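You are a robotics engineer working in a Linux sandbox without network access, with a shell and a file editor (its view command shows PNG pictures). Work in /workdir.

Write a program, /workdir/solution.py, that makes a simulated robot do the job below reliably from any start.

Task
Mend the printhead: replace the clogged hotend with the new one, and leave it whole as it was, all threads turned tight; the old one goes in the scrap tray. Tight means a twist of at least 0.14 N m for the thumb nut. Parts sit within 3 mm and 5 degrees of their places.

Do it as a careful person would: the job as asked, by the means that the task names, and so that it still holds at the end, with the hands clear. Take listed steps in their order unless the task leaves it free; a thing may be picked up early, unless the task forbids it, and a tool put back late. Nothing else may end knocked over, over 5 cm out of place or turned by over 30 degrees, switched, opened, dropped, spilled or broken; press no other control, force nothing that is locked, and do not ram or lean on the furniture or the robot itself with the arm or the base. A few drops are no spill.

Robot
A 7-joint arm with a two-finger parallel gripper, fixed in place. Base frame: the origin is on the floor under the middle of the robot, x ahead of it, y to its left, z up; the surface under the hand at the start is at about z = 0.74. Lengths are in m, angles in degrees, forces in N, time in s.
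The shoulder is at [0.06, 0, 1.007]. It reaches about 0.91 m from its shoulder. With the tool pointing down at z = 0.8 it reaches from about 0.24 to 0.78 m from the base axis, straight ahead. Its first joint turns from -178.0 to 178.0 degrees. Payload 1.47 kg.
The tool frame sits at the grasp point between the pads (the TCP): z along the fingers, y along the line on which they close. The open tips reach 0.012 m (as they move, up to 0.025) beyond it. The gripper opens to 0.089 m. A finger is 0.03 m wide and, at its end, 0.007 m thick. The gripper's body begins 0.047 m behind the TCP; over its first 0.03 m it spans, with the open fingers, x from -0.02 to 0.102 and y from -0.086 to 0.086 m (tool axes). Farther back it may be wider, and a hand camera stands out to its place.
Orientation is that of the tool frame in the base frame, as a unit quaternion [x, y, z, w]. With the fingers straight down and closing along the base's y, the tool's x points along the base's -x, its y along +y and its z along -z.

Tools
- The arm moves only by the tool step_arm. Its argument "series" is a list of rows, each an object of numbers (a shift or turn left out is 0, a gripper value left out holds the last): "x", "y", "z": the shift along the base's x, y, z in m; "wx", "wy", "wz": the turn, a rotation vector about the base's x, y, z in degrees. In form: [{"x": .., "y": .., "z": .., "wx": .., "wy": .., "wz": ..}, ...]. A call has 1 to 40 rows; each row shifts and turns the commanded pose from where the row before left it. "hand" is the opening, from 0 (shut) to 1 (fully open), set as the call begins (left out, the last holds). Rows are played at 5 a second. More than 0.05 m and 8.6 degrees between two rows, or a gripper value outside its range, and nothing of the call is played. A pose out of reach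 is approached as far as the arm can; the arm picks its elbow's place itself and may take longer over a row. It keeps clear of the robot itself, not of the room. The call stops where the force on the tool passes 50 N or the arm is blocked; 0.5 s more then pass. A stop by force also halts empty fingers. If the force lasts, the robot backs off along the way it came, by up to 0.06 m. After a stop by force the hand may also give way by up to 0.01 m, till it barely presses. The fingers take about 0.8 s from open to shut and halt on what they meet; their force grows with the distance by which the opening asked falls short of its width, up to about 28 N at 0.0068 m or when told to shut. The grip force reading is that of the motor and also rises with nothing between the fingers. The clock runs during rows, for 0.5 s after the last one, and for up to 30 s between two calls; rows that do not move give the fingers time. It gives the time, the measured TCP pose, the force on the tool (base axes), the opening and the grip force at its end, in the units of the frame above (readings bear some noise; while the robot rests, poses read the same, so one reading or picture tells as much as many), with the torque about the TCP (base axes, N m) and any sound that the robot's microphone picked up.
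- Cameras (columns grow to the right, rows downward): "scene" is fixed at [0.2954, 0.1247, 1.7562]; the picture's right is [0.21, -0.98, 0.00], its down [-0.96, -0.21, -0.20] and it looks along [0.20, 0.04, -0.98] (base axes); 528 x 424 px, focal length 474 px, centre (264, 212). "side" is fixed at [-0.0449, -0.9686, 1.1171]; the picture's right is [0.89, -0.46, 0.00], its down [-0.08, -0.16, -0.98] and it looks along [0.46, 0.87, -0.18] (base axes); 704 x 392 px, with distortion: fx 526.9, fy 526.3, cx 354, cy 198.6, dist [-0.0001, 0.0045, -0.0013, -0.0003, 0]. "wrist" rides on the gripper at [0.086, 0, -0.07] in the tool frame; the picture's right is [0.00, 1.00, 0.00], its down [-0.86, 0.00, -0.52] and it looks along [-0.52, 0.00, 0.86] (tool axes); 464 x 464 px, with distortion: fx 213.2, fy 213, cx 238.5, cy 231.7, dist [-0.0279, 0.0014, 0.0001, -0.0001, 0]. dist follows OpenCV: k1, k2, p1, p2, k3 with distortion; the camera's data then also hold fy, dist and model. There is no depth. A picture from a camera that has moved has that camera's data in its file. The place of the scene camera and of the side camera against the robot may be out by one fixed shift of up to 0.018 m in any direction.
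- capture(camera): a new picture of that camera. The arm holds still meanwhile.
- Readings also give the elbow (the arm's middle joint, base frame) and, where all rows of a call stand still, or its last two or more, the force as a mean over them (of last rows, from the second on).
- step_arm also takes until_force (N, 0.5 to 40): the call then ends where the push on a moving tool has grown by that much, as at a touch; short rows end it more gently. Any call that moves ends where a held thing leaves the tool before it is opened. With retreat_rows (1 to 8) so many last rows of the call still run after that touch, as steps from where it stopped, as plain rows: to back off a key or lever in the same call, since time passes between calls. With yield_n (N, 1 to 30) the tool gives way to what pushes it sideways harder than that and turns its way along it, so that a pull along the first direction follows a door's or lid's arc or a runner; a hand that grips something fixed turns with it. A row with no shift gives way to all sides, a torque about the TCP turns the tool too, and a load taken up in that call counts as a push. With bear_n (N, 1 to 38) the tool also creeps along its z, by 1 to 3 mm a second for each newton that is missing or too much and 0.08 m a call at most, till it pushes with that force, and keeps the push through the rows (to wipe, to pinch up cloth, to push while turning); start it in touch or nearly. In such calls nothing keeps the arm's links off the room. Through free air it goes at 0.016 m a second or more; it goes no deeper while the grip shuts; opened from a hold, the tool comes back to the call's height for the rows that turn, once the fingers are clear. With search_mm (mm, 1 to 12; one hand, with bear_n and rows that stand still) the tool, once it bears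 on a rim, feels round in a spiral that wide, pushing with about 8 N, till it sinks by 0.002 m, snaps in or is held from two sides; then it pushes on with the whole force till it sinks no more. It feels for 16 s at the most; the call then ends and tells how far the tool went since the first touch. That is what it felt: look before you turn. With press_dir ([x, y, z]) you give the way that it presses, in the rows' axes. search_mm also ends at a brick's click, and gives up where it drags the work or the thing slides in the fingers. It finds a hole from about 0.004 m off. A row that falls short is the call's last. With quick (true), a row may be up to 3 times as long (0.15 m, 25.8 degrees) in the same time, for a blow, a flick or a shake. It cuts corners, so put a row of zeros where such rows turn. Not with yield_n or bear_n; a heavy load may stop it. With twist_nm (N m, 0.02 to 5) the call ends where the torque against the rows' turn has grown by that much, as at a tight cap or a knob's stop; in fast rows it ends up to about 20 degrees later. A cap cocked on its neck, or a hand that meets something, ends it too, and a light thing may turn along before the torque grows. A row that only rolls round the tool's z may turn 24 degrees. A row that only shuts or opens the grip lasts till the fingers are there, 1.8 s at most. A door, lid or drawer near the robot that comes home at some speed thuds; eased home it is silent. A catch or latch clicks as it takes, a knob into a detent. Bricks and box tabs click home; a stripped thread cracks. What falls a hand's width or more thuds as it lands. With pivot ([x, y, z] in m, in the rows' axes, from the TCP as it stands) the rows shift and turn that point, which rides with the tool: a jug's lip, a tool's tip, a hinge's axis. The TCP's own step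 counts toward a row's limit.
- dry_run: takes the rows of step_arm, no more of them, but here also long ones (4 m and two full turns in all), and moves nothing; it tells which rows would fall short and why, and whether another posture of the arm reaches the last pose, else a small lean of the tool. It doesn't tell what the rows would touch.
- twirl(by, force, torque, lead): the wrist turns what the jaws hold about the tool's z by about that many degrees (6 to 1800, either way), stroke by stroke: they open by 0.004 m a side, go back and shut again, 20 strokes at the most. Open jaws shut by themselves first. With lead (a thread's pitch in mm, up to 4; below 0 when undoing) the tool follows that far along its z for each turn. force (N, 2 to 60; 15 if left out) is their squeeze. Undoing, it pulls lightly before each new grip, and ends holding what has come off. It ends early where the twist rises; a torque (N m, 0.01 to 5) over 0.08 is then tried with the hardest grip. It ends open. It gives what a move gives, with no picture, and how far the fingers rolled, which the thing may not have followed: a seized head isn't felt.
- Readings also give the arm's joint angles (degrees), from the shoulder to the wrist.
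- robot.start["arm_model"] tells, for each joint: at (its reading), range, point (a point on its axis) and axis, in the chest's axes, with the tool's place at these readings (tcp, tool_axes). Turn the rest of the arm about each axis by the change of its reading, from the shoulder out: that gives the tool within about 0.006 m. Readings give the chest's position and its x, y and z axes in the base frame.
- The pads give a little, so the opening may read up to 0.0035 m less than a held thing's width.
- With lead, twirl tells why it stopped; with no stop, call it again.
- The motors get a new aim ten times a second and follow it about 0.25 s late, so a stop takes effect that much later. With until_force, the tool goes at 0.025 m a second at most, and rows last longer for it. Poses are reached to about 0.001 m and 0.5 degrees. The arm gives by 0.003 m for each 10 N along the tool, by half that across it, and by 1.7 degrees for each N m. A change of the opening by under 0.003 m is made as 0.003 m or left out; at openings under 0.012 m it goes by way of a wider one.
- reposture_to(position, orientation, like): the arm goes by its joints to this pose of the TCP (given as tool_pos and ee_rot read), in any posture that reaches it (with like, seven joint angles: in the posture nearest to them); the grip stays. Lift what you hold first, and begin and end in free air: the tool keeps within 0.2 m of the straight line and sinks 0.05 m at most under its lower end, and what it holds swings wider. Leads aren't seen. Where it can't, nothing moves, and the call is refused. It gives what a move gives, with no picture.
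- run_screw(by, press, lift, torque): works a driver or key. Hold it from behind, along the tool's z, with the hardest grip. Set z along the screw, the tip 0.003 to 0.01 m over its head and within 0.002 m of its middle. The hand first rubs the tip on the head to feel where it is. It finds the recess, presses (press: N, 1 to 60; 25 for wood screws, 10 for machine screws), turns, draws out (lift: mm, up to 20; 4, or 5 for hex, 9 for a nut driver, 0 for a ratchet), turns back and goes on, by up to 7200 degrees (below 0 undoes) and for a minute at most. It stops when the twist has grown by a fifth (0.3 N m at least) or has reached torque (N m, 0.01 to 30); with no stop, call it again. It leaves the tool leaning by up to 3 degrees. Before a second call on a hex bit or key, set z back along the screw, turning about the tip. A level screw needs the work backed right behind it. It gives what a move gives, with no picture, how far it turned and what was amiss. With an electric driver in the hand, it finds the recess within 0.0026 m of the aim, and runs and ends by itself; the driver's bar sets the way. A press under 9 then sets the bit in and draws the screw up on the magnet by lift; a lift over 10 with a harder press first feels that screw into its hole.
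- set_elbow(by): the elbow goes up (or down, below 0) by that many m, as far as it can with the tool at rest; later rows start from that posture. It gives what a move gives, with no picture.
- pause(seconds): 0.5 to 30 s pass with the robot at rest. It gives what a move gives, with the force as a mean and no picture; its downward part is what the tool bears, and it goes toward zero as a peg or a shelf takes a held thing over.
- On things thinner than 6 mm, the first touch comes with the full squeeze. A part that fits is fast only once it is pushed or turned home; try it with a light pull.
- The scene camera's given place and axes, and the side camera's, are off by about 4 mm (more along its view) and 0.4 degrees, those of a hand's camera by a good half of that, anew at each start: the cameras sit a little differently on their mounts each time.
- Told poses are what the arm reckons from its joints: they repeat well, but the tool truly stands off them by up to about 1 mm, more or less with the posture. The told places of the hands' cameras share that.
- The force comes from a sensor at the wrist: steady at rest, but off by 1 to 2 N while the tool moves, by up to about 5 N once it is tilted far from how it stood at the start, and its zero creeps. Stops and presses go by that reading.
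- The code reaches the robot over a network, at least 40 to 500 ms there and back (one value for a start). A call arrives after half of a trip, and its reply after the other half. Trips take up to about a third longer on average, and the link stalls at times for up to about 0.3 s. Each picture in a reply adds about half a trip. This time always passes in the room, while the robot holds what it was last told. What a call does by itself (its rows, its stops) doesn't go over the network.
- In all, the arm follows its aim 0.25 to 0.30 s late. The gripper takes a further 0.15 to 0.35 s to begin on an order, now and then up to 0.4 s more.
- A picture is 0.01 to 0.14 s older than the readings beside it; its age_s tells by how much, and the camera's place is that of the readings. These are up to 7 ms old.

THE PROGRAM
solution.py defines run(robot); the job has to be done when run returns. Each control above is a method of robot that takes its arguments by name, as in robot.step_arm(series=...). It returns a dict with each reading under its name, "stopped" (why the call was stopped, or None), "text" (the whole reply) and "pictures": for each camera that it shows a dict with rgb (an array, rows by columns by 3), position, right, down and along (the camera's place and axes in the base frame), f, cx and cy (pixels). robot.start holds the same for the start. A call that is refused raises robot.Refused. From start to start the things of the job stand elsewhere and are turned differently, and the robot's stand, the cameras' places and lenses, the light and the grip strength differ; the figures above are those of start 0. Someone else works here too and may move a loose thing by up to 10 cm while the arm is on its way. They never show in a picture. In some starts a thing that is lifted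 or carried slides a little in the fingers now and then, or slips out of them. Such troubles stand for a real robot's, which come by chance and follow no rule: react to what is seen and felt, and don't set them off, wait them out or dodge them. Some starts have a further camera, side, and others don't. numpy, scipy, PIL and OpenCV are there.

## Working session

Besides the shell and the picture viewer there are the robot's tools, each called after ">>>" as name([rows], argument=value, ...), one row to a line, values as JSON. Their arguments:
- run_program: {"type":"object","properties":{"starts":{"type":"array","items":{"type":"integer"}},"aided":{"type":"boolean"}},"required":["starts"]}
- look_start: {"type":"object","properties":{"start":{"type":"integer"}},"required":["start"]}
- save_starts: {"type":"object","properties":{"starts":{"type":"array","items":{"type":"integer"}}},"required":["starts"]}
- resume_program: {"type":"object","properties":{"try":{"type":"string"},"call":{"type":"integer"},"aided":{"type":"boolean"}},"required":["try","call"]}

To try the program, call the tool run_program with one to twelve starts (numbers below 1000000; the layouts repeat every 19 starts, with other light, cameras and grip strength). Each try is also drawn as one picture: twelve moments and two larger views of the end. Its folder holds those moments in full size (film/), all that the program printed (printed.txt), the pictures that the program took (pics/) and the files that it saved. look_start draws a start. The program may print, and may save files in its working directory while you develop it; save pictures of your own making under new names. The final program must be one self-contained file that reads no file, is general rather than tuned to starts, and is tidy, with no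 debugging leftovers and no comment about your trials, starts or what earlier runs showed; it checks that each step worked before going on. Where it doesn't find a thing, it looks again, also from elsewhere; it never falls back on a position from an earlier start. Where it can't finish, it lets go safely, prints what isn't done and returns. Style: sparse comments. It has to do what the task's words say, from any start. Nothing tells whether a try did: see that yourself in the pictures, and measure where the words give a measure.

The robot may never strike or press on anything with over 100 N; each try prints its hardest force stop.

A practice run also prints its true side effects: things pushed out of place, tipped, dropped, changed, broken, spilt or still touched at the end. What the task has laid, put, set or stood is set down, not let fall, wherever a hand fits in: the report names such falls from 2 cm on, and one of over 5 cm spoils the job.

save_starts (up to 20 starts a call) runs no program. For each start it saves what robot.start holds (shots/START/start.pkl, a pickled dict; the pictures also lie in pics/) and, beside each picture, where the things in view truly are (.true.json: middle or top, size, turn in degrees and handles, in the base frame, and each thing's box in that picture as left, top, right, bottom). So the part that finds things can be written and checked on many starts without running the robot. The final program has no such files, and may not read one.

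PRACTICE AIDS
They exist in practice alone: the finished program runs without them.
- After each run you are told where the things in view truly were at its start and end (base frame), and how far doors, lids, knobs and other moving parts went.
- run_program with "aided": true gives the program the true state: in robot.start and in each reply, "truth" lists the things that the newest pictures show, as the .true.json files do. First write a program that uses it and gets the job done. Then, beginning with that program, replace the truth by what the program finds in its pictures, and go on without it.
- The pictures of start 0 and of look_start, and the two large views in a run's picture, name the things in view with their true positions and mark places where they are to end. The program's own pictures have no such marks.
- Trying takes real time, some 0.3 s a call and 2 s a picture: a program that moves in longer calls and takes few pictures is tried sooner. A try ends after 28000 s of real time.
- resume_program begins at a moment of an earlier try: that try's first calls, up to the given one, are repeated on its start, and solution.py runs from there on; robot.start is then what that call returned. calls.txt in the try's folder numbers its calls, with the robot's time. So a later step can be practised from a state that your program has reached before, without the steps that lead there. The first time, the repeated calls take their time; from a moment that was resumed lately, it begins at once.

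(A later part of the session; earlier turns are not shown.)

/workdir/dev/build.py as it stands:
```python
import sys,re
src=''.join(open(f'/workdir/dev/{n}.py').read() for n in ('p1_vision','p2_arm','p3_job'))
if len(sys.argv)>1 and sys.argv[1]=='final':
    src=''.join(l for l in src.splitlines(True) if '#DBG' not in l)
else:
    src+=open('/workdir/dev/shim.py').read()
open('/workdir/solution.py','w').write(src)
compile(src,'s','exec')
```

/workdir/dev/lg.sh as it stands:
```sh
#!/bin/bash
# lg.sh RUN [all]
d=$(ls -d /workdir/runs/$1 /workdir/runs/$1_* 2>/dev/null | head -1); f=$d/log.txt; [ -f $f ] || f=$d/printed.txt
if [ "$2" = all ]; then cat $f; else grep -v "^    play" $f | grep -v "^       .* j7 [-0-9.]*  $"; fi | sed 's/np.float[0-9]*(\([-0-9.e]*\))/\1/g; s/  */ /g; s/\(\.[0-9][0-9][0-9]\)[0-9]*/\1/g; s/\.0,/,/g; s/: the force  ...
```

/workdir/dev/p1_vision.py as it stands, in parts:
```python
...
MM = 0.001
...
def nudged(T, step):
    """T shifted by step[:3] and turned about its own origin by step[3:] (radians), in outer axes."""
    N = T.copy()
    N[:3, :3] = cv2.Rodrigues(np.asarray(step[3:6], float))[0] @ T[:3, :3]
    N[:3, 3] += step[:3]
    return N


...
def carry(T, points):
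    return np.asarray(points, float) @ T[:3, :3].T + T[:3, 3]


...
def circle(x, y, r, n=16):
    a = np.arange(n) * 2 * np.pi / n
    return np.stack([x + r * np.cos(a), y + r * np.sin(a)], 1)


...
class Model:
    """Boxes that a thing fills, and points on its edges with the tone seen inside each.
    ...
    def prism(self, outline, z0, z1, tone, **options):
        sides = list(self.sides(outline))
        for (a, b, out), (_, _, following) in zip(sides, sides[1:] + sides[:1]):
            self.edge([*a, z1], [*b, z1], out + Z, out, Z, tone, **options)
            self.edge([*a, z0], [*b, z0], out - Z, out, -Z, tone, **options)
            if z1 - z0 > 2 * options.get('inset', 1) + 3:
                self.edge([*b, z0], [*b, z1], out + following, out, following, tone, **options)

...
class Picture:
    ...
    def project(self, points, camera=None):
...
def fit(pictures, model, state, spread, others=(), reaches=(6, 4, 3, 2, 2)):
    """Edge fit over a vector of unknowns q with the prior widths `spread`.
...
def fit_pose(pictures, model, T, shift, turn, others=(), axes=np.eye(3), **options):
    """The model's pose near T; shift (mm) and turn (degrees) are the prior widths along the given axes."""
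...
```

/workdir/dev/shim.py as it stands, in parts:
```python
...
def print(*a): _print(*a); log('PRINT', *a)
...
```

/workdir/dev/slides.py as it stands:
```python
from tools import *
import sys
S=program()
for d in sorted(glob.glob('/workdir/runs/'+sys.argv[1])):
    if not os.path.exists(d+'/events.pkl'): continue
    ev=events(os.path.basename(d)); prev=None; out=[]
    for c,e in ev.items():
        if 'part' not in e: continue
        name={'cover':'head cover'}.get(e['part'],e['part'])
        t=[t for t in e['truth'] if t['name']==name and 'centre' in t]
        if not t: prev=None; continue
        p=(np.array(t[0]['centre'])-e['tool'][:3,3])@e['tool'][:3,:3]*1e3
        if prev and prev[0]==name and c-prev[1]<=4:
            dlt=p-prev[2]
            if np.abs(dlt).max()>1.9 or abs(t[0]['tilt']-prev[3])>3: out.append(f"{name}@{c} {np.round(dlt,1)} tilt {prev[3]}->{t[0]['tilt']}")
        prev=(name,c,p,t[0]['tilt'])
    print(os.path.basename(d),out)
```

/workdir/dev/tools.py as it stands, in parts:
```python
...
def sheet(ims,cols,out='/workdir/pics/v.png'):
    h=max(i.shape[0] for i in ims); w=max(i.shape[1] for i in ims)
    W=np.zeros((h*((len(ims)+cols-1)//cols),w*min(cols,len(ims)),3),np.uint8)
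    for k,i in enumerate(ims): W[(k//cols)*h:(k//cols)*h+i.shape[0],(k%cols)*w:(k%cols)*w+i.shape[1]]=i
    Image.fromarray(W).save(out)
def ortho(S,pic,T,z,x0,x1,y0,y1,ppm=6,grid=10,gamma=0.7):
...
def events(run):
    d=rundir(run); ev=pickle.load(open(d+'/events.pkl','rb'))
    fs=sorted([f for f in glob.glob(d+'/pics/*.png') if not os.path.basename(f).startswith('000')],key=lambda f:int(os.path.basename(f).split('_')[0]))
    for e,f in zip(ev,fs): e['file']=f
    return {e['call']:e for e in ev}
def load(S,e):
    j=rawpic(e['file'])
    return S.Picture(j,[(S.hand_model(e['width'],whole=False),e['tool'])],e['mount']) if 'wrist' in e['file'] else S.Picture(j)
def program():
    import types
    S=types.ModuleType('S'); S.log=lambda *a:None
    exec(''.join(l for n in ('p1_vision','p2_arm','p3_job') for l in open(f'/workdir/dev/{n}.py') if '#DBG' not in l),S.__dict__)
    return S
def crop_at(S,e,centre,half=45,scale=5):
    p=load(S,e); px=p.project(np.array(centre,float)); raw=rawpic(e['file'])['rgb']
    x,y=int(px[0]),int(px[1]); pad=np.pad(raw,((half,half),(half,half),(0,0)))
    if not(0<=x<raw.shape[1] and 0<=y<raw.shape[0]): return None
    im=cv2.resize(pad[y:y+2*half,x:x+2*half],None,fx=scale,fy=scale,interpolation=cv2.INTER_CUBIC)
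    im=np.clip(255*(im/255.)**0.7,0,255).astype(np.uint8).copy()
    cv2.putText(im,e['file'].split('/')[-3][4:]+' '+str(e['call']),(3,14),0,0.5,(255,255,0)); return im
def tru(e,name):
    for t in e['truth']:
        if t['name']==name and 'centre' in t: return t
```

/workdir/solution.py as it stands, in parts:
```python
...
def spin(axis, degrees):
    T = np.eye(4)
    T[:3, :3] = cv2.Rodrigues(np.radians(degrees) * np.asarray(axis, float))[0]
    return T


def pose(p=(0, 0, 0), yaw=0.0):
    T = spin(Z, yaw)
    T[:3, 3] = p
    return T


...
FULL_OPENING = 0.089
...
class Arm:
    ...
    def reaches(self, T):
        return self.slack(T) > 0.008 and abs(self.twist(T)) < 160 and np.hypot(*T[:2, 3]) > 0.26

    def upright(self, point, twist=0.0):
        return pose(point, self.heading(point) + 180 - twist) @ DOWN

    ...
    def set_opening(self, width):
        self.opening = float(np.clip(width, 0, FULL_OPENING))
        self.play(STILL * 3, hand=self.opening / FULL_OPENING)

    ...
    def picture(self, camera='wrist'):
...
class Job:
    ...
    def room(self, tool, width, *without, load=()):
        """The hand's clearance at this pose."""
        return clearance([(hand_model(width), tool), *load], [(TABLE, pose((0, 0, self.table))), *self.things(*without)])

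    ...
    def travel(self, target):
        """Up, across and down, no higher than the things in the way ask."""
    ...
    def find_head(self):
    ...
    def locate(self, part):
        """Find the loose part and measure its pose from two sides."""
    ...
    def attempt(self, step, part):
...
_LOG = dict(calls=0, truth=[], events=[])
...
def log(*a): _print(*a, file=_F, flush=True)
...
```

View /workdir/pics/v.png

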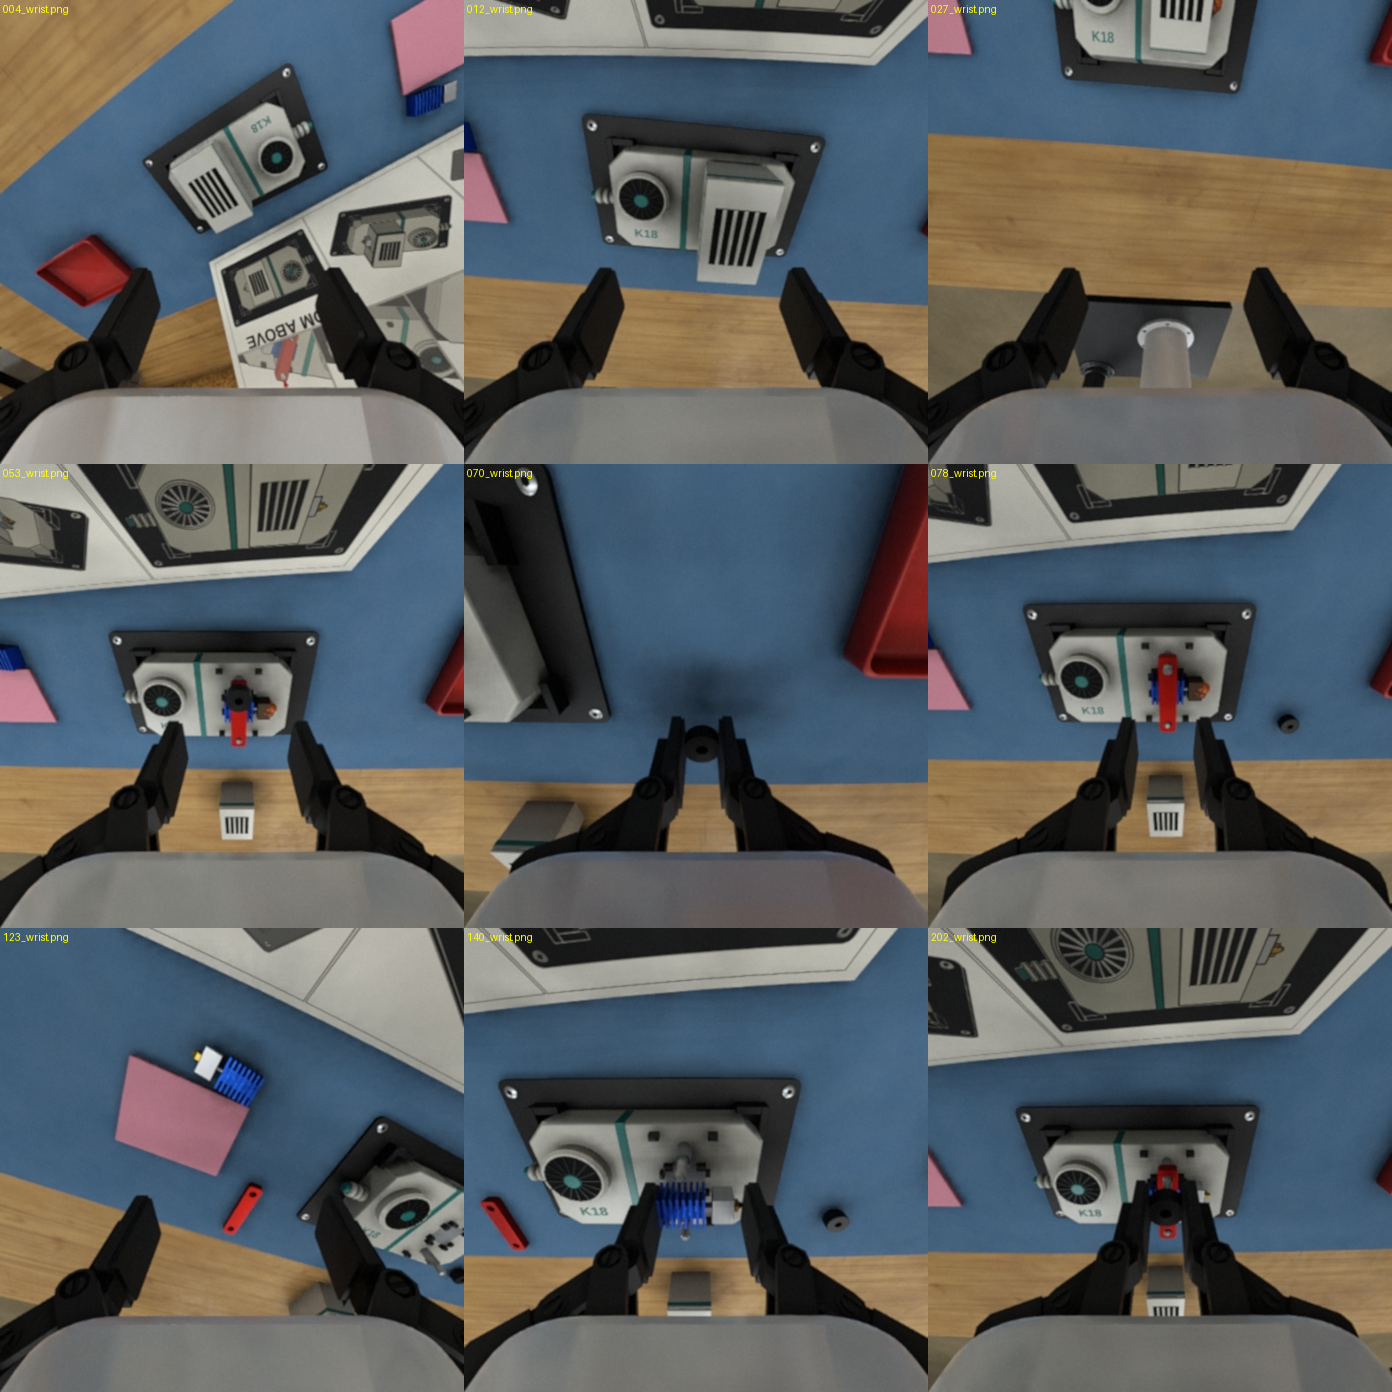

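```bash
cd /workdir/dev; python3 build.py; cat >> ../solution.py <<'E'

def run(robot):
    job = Job(robot); arm = job.arm
    job.find_head(); job.locate(job.new)
    for p in (job.cover, job.nut, job.bar): job.attempt(job.take_off, p)
    arm.set_opening(FULL_OPENING)
    for part, back in ((job.nut, 0.0), (job.new, 0.0), (job.cover, 0.05), (job.bar, 0.0)):
        n = 0
        for twist in (0, 60, 120, -60, -120, 90, -90, 150, -150):
            for lean, z in ((25, 0.035), (15, 0.03)):
                c = part.pose[:3, 3].copy(); c[2] = job.table + z
                T = arm.upright(c, twist) @ pose((0.02 + back, 0, 0)) @ spin(Y, -lean)
                ok = arm.reaches(T) and job.room(T, arm.width) > 0.004
                log(part.name, twist, lean, ok, job.room(T, arm.width))
                if ok:
                    try:
                        job.travel(T); arm.picture(); n += 1
                        _LOG['events'][-1].update(part=part.name); _pickle.dump(_LOG['events'], open('events.pkl', 'wb'))
                    except Mishap as m: log(m)
                    break
            if n >= 5: break
E
```

```text
(no output)
```

>>> run_program(starts=[0], aided=true)

```text
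start 0: the program ran to its end; ended at 404 s after 121 calls; force stops 0; side effects: none; picture: runs/022_start0/film.png
truly, at the start (base frame, m): new hotend middle [0.481, 0.26, 0.748], turned 40.0 degrees; head cover middle [0.59, 0.126, 0.792], turned -90.0 degrees; clogged hotend middle [0.59, 0.115, 0.778], turned -90.0 degrees; scrap tray top [0.62, -0.15, 0.744], turned 90.0 degrees; scrap tray middle [0.62, -0.15, 0.751], turned -90.0 degrees; leaflet middle [0.789, 0.255, 0.873], turned -87.0 degrees; small pad middle [0.58, 0.39, 0.742], turned -90.0 degrees
truly, at the end (base frame, m): new hotend middle [0.481, 0.26, 0.748], turned 40.0 degrees; clamp bar middle [0.411, 0.037, 0.744], turned -90.0 degrees; thumb nut middle [0.529, -0.009, 0.747], turned 85.0 degrees; head cover middle [0.395, 0.127, 0.761], turned -90.0 degrees; clogged hotend middle [0.59, 0.115, 0.778], turned -90.0 degrees; scrap tray top [0.62, -0.15, 0.744], turned 90.0 degrees; scrap tray middle [0.62, -0.15, 0.751], turned -90.0 degrees; small pad middle [0.58, 0.39, 0.742], turned -90.0 degrees; leaflet middle [0.789, 0.255, 0.873], turned -87.0 degrees
```

```bash
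cd /workdir/dev; cat > t.py <<'E'
from tools import *
S=program()
ev=events('022_start0'); ims=[]
for name,tn,half in (('thumb nut','thumb nut',30),('new hotend','new hotend',60)):
  for c,e in ev.items():
    if e.get('part')==name and 'held' not in e:
        t=tru(e,tn); 
        if t is None: continue
        print(c,name,np.round(e['tool'][:3,3]*1e3),t['centre'])
        im=crop_at(S,e,t['centre'],half,360//(2*half))
        if im is not None: ims.append(im)
sheet(ims,4)
E
python3 t.py
```

```text
83 thumb nut [550. -10. 774.] [0.529, -0.009, 0.747]
85 thumb nut [538. -27. 775.] [0.529, -0.009, 0.747]
87 thumb nut [518. -27. 775.] [0.529, -0.009, 0.747]
89 thumb nut [519.   9. 774.] [0.529, -0.009, 0.747]
91 thumb nut [530. -28. 776.] [0.529, -0.009, 0.747]
93 new hotend [490. 264. 774.] [0.481, 0.26, 0.748]
95 new hotend [472. 273. 774.] [0.481, 0.26, 0.748]
97 new hotend [454. 263. 775.] [0.481, 0.26, 0.748]
99 new hotend [481. 236. 769.] [0.481, 0.26, 0.748]
101 new hotend [460. 270. 775.] [0.481, 0.26, 0.748]
```

View /workdir/pics/v.png

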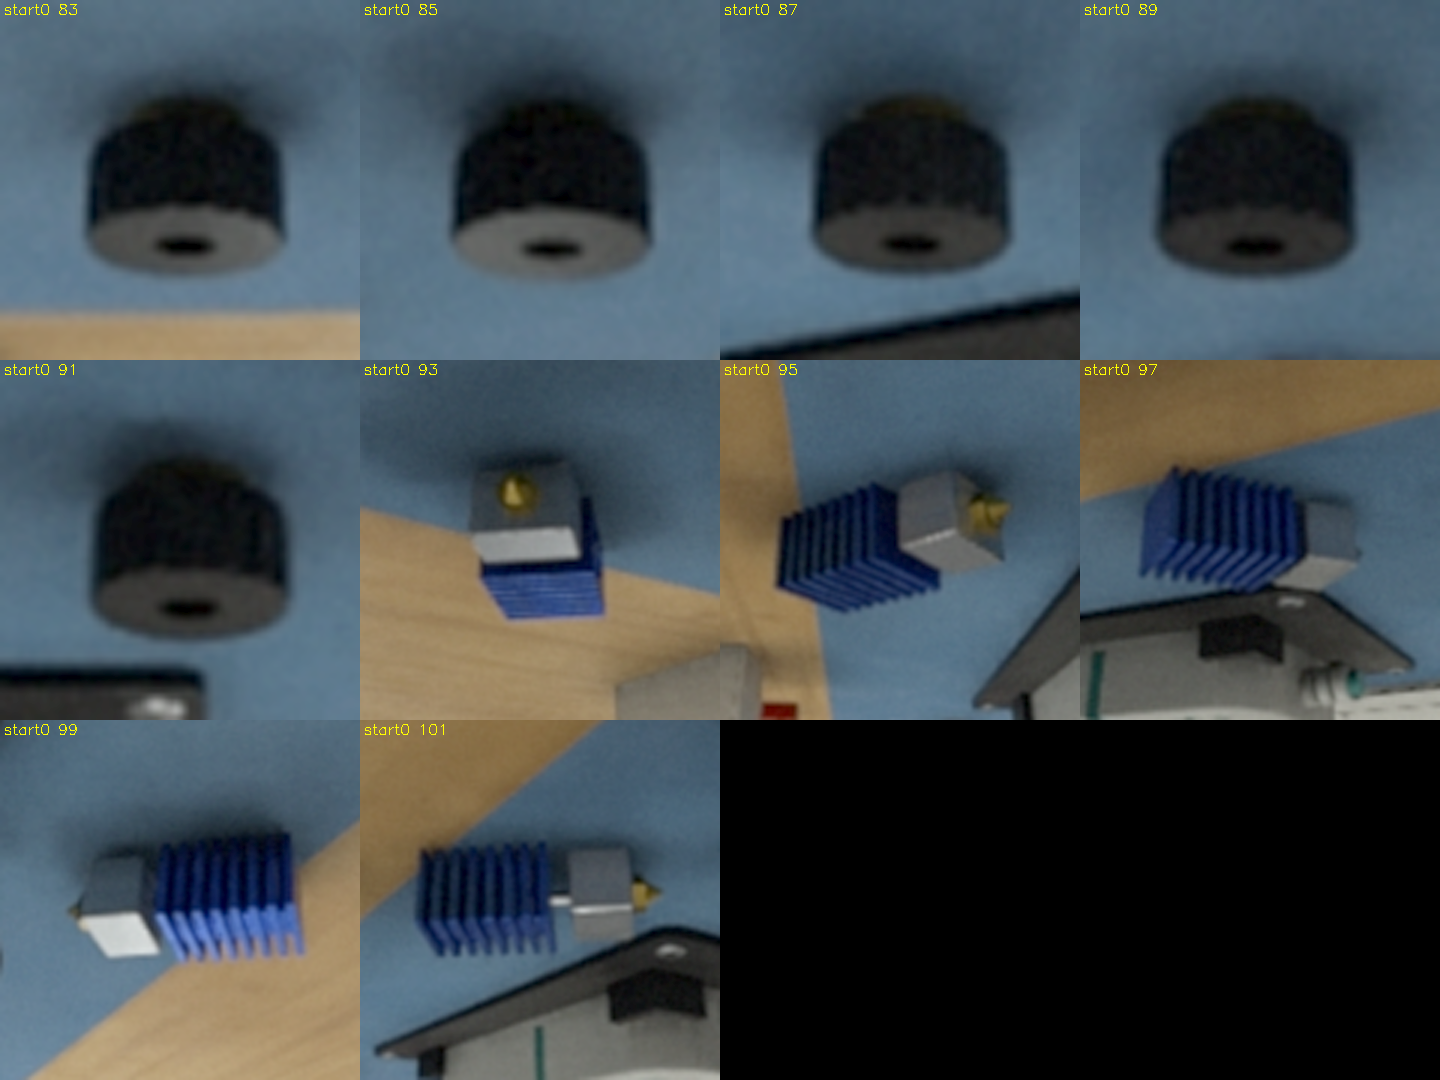

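```bash
cd /workdir/dev; cat > t.py <<'E'
from tools import *
S=program(); MM=1e-3
ev=events('022_start0')
from scipy.optimize import minimize
def pics(name): return [(load(S,e),e) for c,e in ev.items() if e.get('part')==name and 'held' not in e]
P=pics('thumb nut')
def nut(r,z0,rc):
    m=S.Model((-r,r,-r*.6,r*.6,z0,7),(-r*.6,r*.6,-r,r,z0,7))
    m.prism(S.circle(0,0,r,36),z0,7,'dark',inset=0,step=1.0)
    return m
T0=S.pose((0.529,-0.009,0.7465))
for z0 in (-4.5,-4,-3.5,-3,-2.5,-2):
  for r in (9.7,10,10.3):
    m=nut(r,z0,7)
    def state(q): return S.nudged(T0,[*q[:3],0,0,0]),None
    q,s=S.fit([p for p,e in P],m,state,[.003]*3)
    print(z0,r,np.round(q[:3]*1e3,2),round(q[-1],2),round(s,3))
T,s=S.fit_pose([p for p,e in P],nut(10,-3,7),T0,(3,3,3),(0,0,0))
ims=[]
def over(p,e,T,curves,half,scale):
    im=crop_at(S,e,T[:3,3],half,scale); c=p.project(T[:3,3]).astype(int)
    im=np.clip(255*(im/255.)**0.7,0,255).astype(np.uint8).copy()
    for pts,col in curves:
        for q in p.project(S.carry(T,MM*pts)):
            u=(q-c+half+0.5)*scale-0.5; cv2.circle(im,(int(round(u[0])),int(round(u[1]))),1,col,-1)
    return im
ring=lambda r,z,n=24: np.column_stack([S.circle(0,0,r,n),np.full(n,z)])
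for p,e in P[:4]: ims.append(over(p,e,T,[(ring(10,7),(255,0,0)),(ring(10,-3),(0,255,0)),(ring(7,-7),(255,255,0)),(ring(3,7,12),(255,0,255))],30,8))
P=pics('new hotend'); T=S.pose((0.481,0.26,0.7475),40)@S.pose((-0.0112,0,0))
T,s=S.fit_pose([p for p,e in P],S.HOTEND,T,(3,3,3),(0,0,3)); print(T[:3,3],s)
import itertools
box=lambda *b: np.array(list(itertools.product(b[0:2],b[2:4],b[4:6])),float)
for p,e in P: ims.append(over(p,e,T@S.pose((.011,0,0)),[(box(-13,13,-11,11,-8,8)-[11,0,0],(255,0,0)),(box(17,29,-9,9,-6.5,6.5)-[11,0,0],(0,255,0)),(np.array([[35.4-11,0,0],[32-11,0,3],[32-11,0,-3]]),(255,0,255))],60,4))
sheet(ims,3)
E
python3 t.py
```

```text
-4.5 9.7 [-0.73  0.17 -0.17] 0.51 0.645
-4.5 10 [-0.71  0.22 -0.15] 0.24 0.74
-4.5 10.3 [-0.72  0.25 -0.15] 0.01 0.774
-4 9.7 [-0.72  0.19 -0.32] 0.68 0.559
-4 10 [-0.72  0.23 -0.34] 0.47 0.648
-4 10.3 [-0.72  0.28 -0.34] 0.22 0.719
-3.5 9.7 [-0.73  0.13  0.07] 0.2 0.711
-3.5 10 [-0.72  0.15  0.22] -0.21 0.73
-3.5 10.3 [-0.71  0.16  0.3 ] -0.55 0.622
-3 9.7 [-0.75  0.15  0.02] 0.29 0.729
-3 10 [-0.71  0.17  0.06] -0.02 0.794
-3 10.3 [-0.71  0.2   0.1 ] -0.3 0.739
-2.5 9.7 [-0.73  0.17 -0.2 ] 0.55 0.636
-2.5 10 [-0.72  0.21 -0.16] 0.25 0.775
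-2.5 10.3 [-0.71  0.23 -0.11] -0.04 0.811
-2 9.7 [-0.72  0.21 -0.4 ] 0.78 0.505
-2 10 [-0.71  0.24 -0.36] 0.5 0.672
-2 10.3 [-0.72  0.26 -0.32] 0.2 0.777
[0.47206017 0.25352317 0.74742756] 0.8070032687480343
```

View /workdir/pics/v.png

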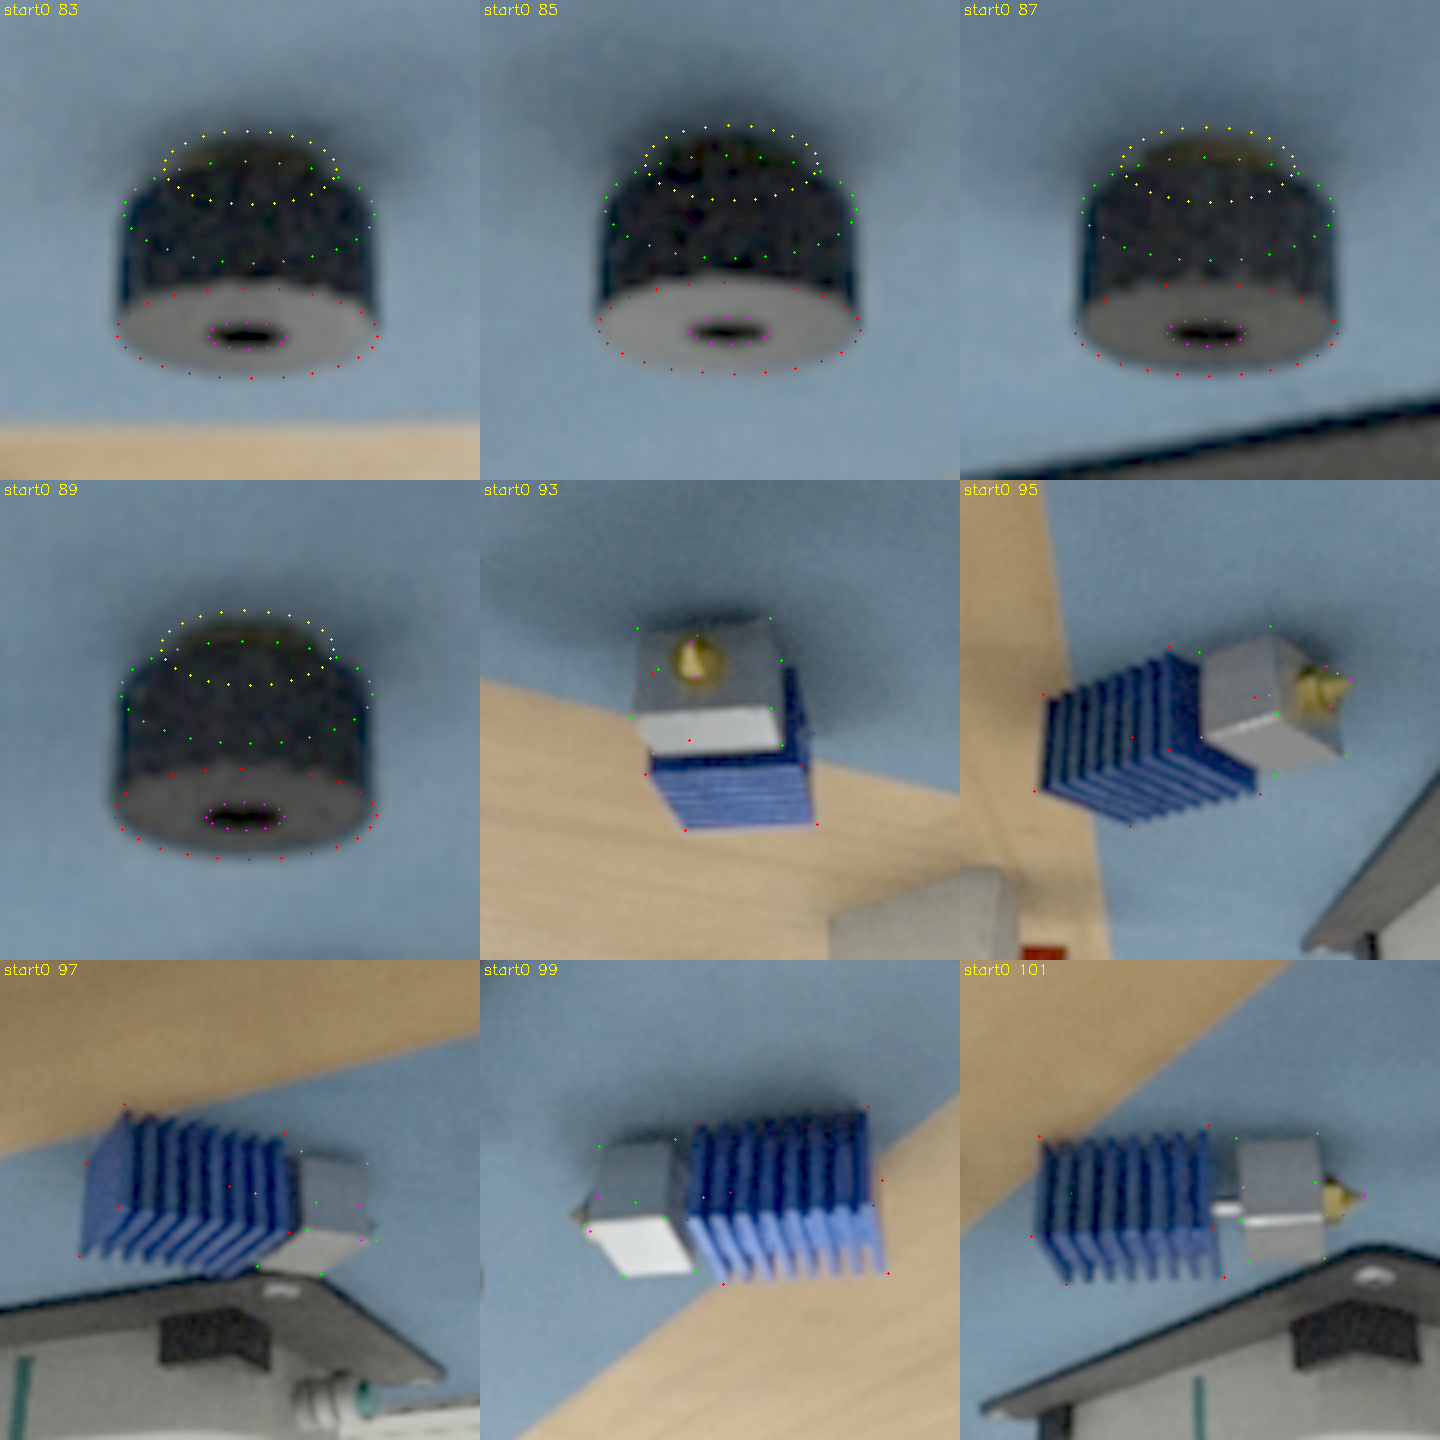

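```bash
cd /workdir/dev; cat > t.py <<'E'
from tools import *
S=program()
ev=events('022_start0'); ims=[]
for name,tn,half in (('cover','head cover',90),('clamp bar','clamp bar',90)):
  for c,e in ev.items():
    if e.get('part')==name and 'held' not in e:
        t=tru(e,tn); 
        if t is None: continue
        im=crop_at(S,e,t['centre'],half,360//(2*half))
        if im is not None: ims.append(im)
sheet(ims,4)
E
python3 t.py; python3 slides.py '0[12][901]_*' | grep -v '\[\]'; grep -h "left the tool" ../runs/0[12][901]_*/log.txt | cut -c1-200
```

```text
019_start952 ['thumb nut@196 [-0.   0.4  0.4] tilt 5->1']
019_start957 ['thumb nut@58 [ -0.1   0.3 -38.7] tilt 0->1', 'clogged hotend@98 [ 0.2 -0.2  0.2] tilt 0->6', 'new hotend@119 [0.1 0.1 2.3] tilt 0->0']
019_start958 ['thumb nut@58 [ 1.9 -1.4 -0.1] tilt 0->1']
019_start959 ['clogged hotend@101 [-0.   0.  -0.2] tilt 0->4']
019_start962 ['thumb nut@54 [-1.6  2.6 -1. ] tilt 0->1', 'new hotend@151 [0.3 2.7 0.5] tilt 0->0', 'thumb nut@205 [  1.5  -0.  -38.6] tilt 1->1']
019_start964 ['head cover@37 [ 0.4 -0.3 12.9] tilt 0->0']
020_start1900 ['clogged hotend@102 [ 0.1  0.4 -0.5] tilt 0->6']
020_start1901 ['thumb nut@58 [ 0.1 -2.4  0.1] tilt 0->1', 'clogged hotend@102 [-2.   2.5 -1. ] tilt 0->4', 'new hotend@126 [ 0.9 -2.6 -0.5] tilt 0->1']
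020_start1902 ['clogged hotend@100 [ 0.   0.9 -0.5] tilt 0->4']
020_start1905 ['thumb nut@198 [-0.6  0.3  0.2] tilt 0->8']
020_start1914 ['clogged hotend@97 [-0.6 -0.1  0.1] tilt 0->5']
021_start19003 ['clamp bar@96 [-0.5  0.3  2.1] tilt 0->2']
021_start19005 ['thumb nut@179 [ 0.5  0.3 -0.6] tilt 0->10']
021_start19007 ['clogged hotend@177 [ 1.  -0.3 -0.8] tilt 145->180']
021_start19008 ['clogged hotend@126 [-0.2  0.2 -0. ] tilt 180->175']
021_start19010 ['clogged hotend@96 [-0.8 -0.1  0.2] tilt 1->6']
021_start19015 ['thumb nut@58 [1.2 3.1 0.7] tilt 1->1']
021_start19016 ['clogged hotend@128 [-1.9 -0.1  0.6] tilt 90->107', 'new hotend@152 [-0.5 -0.   2.9] tilt 0->1']
       460.6 [583.3  75.6 840.3] yaw -176.6 lean 0.2 F [-0.3 -0.3  0. ] w 0.0 j7 8.6 stopped in row 8: the held thing left the tool; the commanded pose is now the measured one 
       326.4 [662.1 -67.9 835.4] yaw 179.8 lean 0.2 F [-0.9 -0.2 -0.4] w 0.0032 j7 -6.0 stopped in row 9: the held thing left the tool; the commanded pose is now the measured one 
       768.6 [521.9  25.1 865.7] yaw 179.4 lean 0.3 F [-0.5  0.7  0.9] w 0.0128 j7 2.1 stopped in row 7: the held thing left the tool; the commanded pose is now the measured one ['heard: thud']
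       308.8 [578.6  41.9 779.5] yaw -149.7 lean 0.2 F [0.24 0.05 1.74] w 0.0 j7 -21.7 stopped in row 27: the held thing left the tool; the commanded pose is now the measured one 
       355.4 [608.2  59.1 842.6] yaw 179.8 lean 0.3 F [ 0.3 -0.5 -0.2] w 0.0 j7 8.5 stopped in row 9: the held thing left the tool; the commanded pose is now the measured one 
       347.0 [ 666.6 -131.2  843.6] yaw -179.8 lean 5.2 F [ 0.4 -0.5  0.6] w 0.0348 j7 -14.4 stopped in row 13: the held thing left the tool; the commanded pose is now the measured one 
       343.2 [648.9 -51.9 847.4] yaw 133.8 lean 0.2 F [-0.5  0.1  0.3] w 0.0296 j7 38.5 stopped in row 9: the held thing left the tool; the commanded pose is now the measured one 
       369.9 [ 613.9 -156.5  834.7] yaw 179.9 lean 0.3 F [-0.3 -0.5  0.1] w 0.0223 j7 -12.8 stopped in row 11: the held thing left the tool; the commanded pose is now the measured one 
```

View /workdir/pics/v.png

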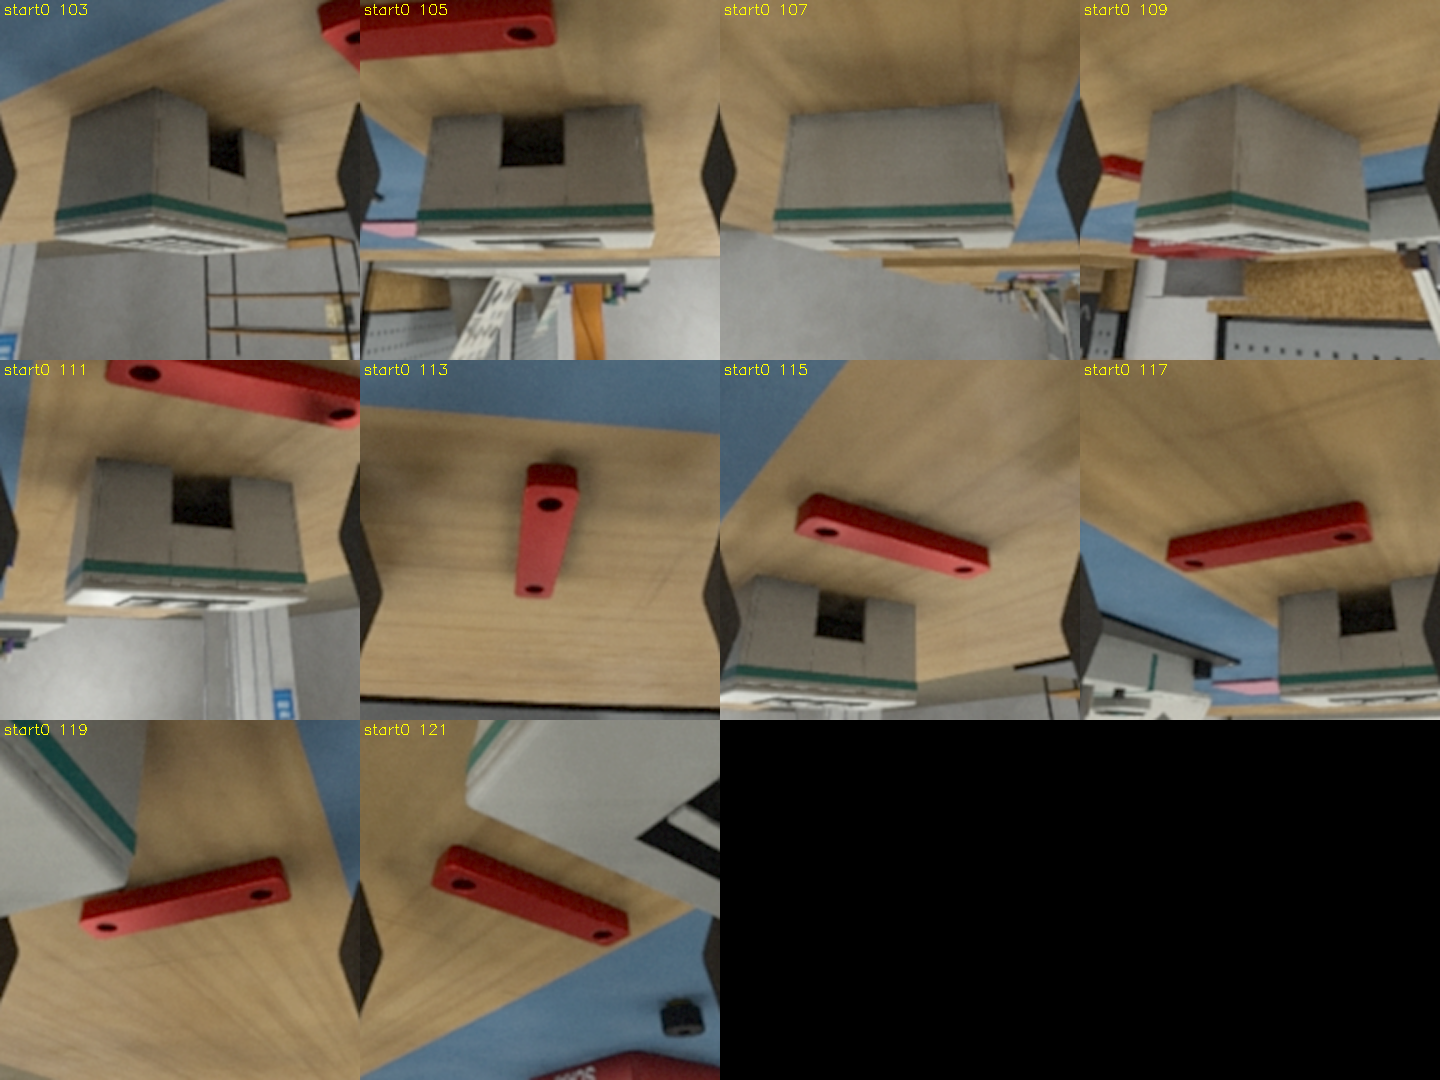

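```bash
cd /workdir/dev; cat > t.py <<'E'
from tools import *
S=program()
ev=events('022_start0'); ims=[]
P=[load(S,ev[c]) for c in (103,105,107,109,111)]
T,s=S.fit_pose(P,S.COVER,S.pose((0.395,0.127,0.761),-90),(3,3,3),(0,0,3)); print(T[:3,3],s)
F=np.eye(4); F[:3,:3]=np.array([[0,1,0],[0,0,1],[1,0,0]]).T
for k in (1,4): ims.append(ortho(S,P[k],T@F,23,-45,45,-26,26,ppm=7,grid=10))
sheet(ims,2)
E
python3 t.py; for r in 019_start957 019_start962; do ./lg.sh $r all | grep -n -B8 -A6 "TRUE hold \[.* -3[0-9]\.[0-9]\]" | head -34; done; ./lg.sh 020_start1914 | tail -22
```

```text
[0.39477852 0.12722436 0.76085384] 0.5435285881894392
388- 470.6 [579.4 -8. 767.3] yaw 171.9 lean 0.1 F [-0.79 -0.82 -0.6 ] w 0.02 j7 9.7 
389- play 4 {}
390- 472.0 [579. -7.9 779.8] yaw 171.9 lean 0.1 F [-1.2 -1. -0.8] w 0.02 j7 9.6 
391-@wrist203 hold thumb nut [-3.29 -0.04 2.39] [ 0. 11. 0.] 0.74
392- TRUE hold [ 0.2 1.1 -0.7] tilt 1 dyaw 125
393- play 12 {}
394- 475.2 [666.5 127.1 840.2] yaw 179.4 lean 0.3 F [-0.62 -0.69 -0.43] w 0.017 j7 16.0 
395-@wrist205 hold thumb nut [ 0.28 -0. 1.14] [0. 4.1 0. ] 0.36
396: TRUE hold [ 1.6 1. -39.3] tilt 1 dyaw 135
397- head [-0.1 0.19 -0. ] -0.02 0.96
398- play 2 {}
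399- 476.4 [667.2 127.4 832.1] yaw 179.9 lean 0.4 F [-0.8 -0.9 -0.7] w 0.017 j7 15.8 
400- play 1 {}
401- 477.3 [666.4 127.8 832. ] yaw 179.4 lean 0.5 F [-1. -0.9 -0.6] w 0.017 j7 15.8 
402- play 1 {}
@wrist190 seen cover [(0.97, [445, 25, 760.0], 90), (0.18, [265, -85, 761.0], -13)]
@wrist192 measured cover [444.7 25. 760.5] yaw -90.5 tilt 0.2 0.91 | level [444.7 25.1 760.6] 0.90
 plan cover 0.07 [-0. 0. 26.5] -90 0 (0.046, 0.06, 0.0)
@wrist194 hover [ 0.46 -0.25 -0. ] 0.01 0.87
@wrist203 hold cover [-0.45 0.4 0.65] [0.1 0. 0.3] 0.93
 TRUE hold [-0.8 0.4 -0.5] tilt 0 dyaw 0
 768.6 [521.9 25.1 865.7] yaw 179.4 lean 0.3 F [-0.5 0.7 0.9] w 0.012 j7 2.1 stopped in row 7: the held thing left the tool
PRINT Trying again: the cover slipped out of the fingers.
STEP put_on cover
@wrist209 seen cover [(0.93, [464, 23, 760.0], -95), (0.16, [589, -1, 761.0], 17)]
@wrist211 measured cover [464.3 22.8 760.3] yaw -95.5 tilt 0.3 0.92 | level [464.3 23. 760.5] 0.91
 plan cover 0.15 [-0. 0. 26.5] -90 0 (0.046, 0.06, 0.0)
@wrist213 hover [ 0.23 0.47 -0. ] 0.09 0.92
@wrist223 hold cover [-0.19 0.3 0.51] [ 0.2 -0.1 0.1] 0.93
 TRUE hold [ 0.2 -0. -1.2] tilt 0 dyaw 0
@wrist225 hold cover [-0.06 0.3 0.44] [ 0.2 -0.1 0.1] 0.91
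 TRUE hold [-0.7 -0. -0.4] tilt 1 dyaw 0
 head [ 0.28 0.48 -0. ] -0.04 0.83
 815.4 [640.8 26. 827.8] yaw 179.8 lean 0.2 F [-1.1 0.5 0.9] w 0.046 j7 -2.5 stopped in row 22 TOUCH
 height 10.96 [-0.07 0.29]
 height 6.36 [-0.57 0.59]
PRINT Not done: the cover does not go in.
```

View /workdir/pics/v.png

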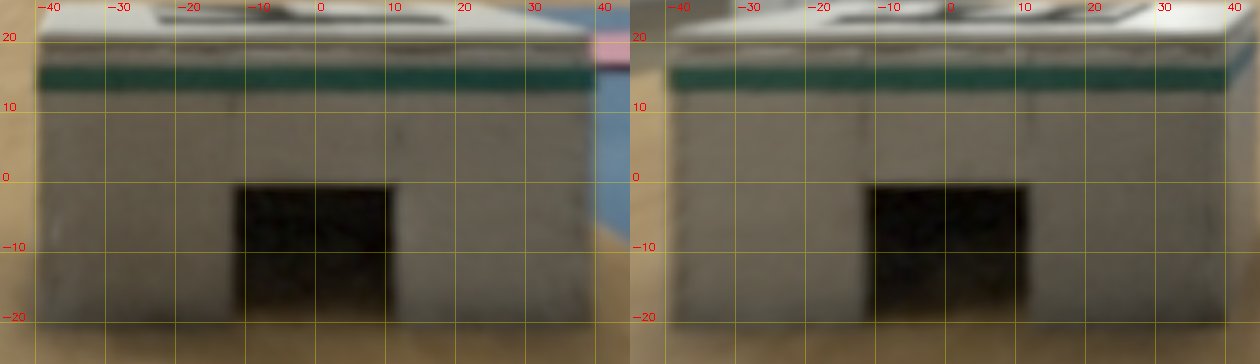

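```bash
cd /workdir/dev; cat > t.py <<'E'
from tools import *
S=program()
ims=[]
for d in sorted(glob.glob('/workdir/runs/0[12][901]_*')):
    ev=events(os.path.basename(d)); n=0
    for c,e in ev.items():
        if 'wrist' not in e.get('file','') or 'held' in e: continue
        for t in e['truth']:
            if 'centre' in t and t['tilt']>15 and t['name']!='leaflet' and np.linalg.norm(np.array(t['centre'])-e['tool'][:3,3])<0.135 and n<3:
                im=crop_at(S,e,t['centre'],40,3)
                if im is not None: ims.append(im); n+=1; print(os.path.basename(d),c,t['name'],t['centre'],t['yaw'],t['tilt'],t['size'])
sheet(ims,6)
E
python3 t.py
```

```text
Traceback (most recent call last):
  File "/workdir/dev/t.py", line 5, in <module>
    ev=events(os.path.basename(d)); n=0
  File "/workdir/dev/tools.py", line 55, in events
    d=rundir(run); ev=pickle.load(open(d+'/events.pkl','rb'))
                                  ~~~~^^^^^^^^^^^^^^^^^^^^^^
FileNotFoundError: [Errno 2] No such file or directory: '/workdir/runs/010_start0/events.pkl'
```

View /workdir/pics/v.png

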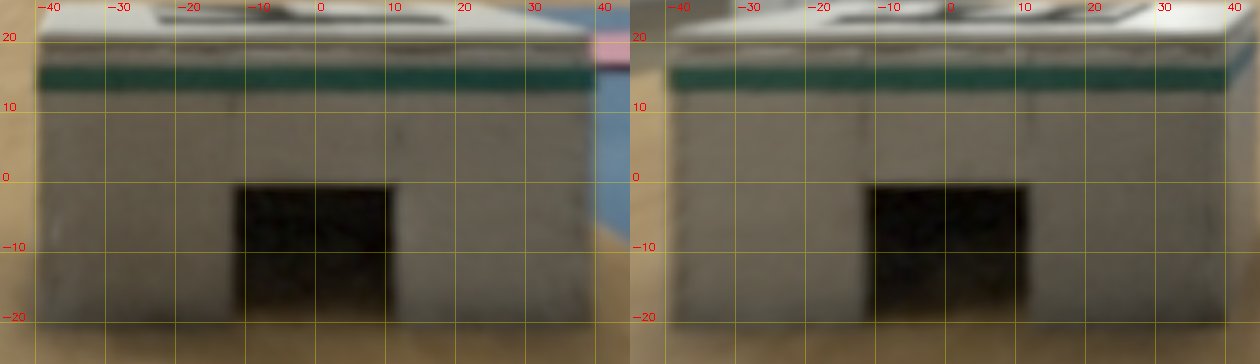

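```bash
cd /workdir/dev; sed -i "s#glob.glob('/workdir/runs/0\[12\]\[901\]_\*')#glob.glob('/workdir/runs/019_*')+glob.glob('/workdir/runs/02[01]_*')#" t.py; python3 t.py
```

```text
019_start960 182 thumb nut [0.595, 0.03, 0.747] 82.0 180 [0.02, 0.02, 0.014]
019_start960 187 thumb nut [0.595, 0.03, 0.747] 82.0 180 [0.02, 0.02, 0.014]
019_start960 191 thumb nut [0.595, 0.03, 0.747] 82.0 180 [0.02, 0.02, 0.014]
019_start962 217 thumb nut [0.665, 0.127, 0.801] 150.0 180 [0.02, 0.02, 0.014]
019_start962 244 thumb nut [0.665, 0.127, 0.801] 150.0 180 [0.02, 0.02, 0.014]
021_start19007 107 clogged hotend [0.601, 0.159, 0.761] 91.0 143 [0.048, 0.022, 0.016]
021_start19007 113 clogged hotend [0.601, 0.159, 0.761] 91.0 143 [0.048, 0.022, 0.016]
021_start19007 115 clogged hotend [0.601, 0.159, 0.761] 91.0 143 [0.048, 0.022, 0.016]
021_start19008 110 clogged hotend [0.685, -0.007, 0.748] 80.0 180 [0.048, 0.022, 0.016]
021_start19008 112 clogged hotend [0.685, -0.007, 0.748] 80.0 180 [0.048, 0.022, 0.016]
021_start19008 124 clogged hotend [0.67, -0.149, 0.798] 90.0 174 [0.048, 0.022, 0.016]
021_start19014 105 clogged hotend [0.716, -0.112, 0.751] 122.0 90 [0.048, 0.022, 0.016]
021_start19014 109 clogged hotend [0.716, -0.112, 0.751] 122.0 90 [0.048, 0.022, 0.016]
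021_start19014 111 clogged hotend [0.716, -0.112, 0.751] 122.0 90 [0.048, 0.022, 0.016]
021_start19016 110 clogged hotend [0.594, -0.111, 0.751] 164.0 90 [0.048, 0.022, 0.016]
021_start19016 112 clogged hotend [0.594, -0.111, 0.751] 164.0 90 [0.048, 0.022, 0.016]
021_start19016 114 clogged hotend [0.594, -0.111, 0.751] 164.0 90 [0.048, 0.022, 0.016]
```

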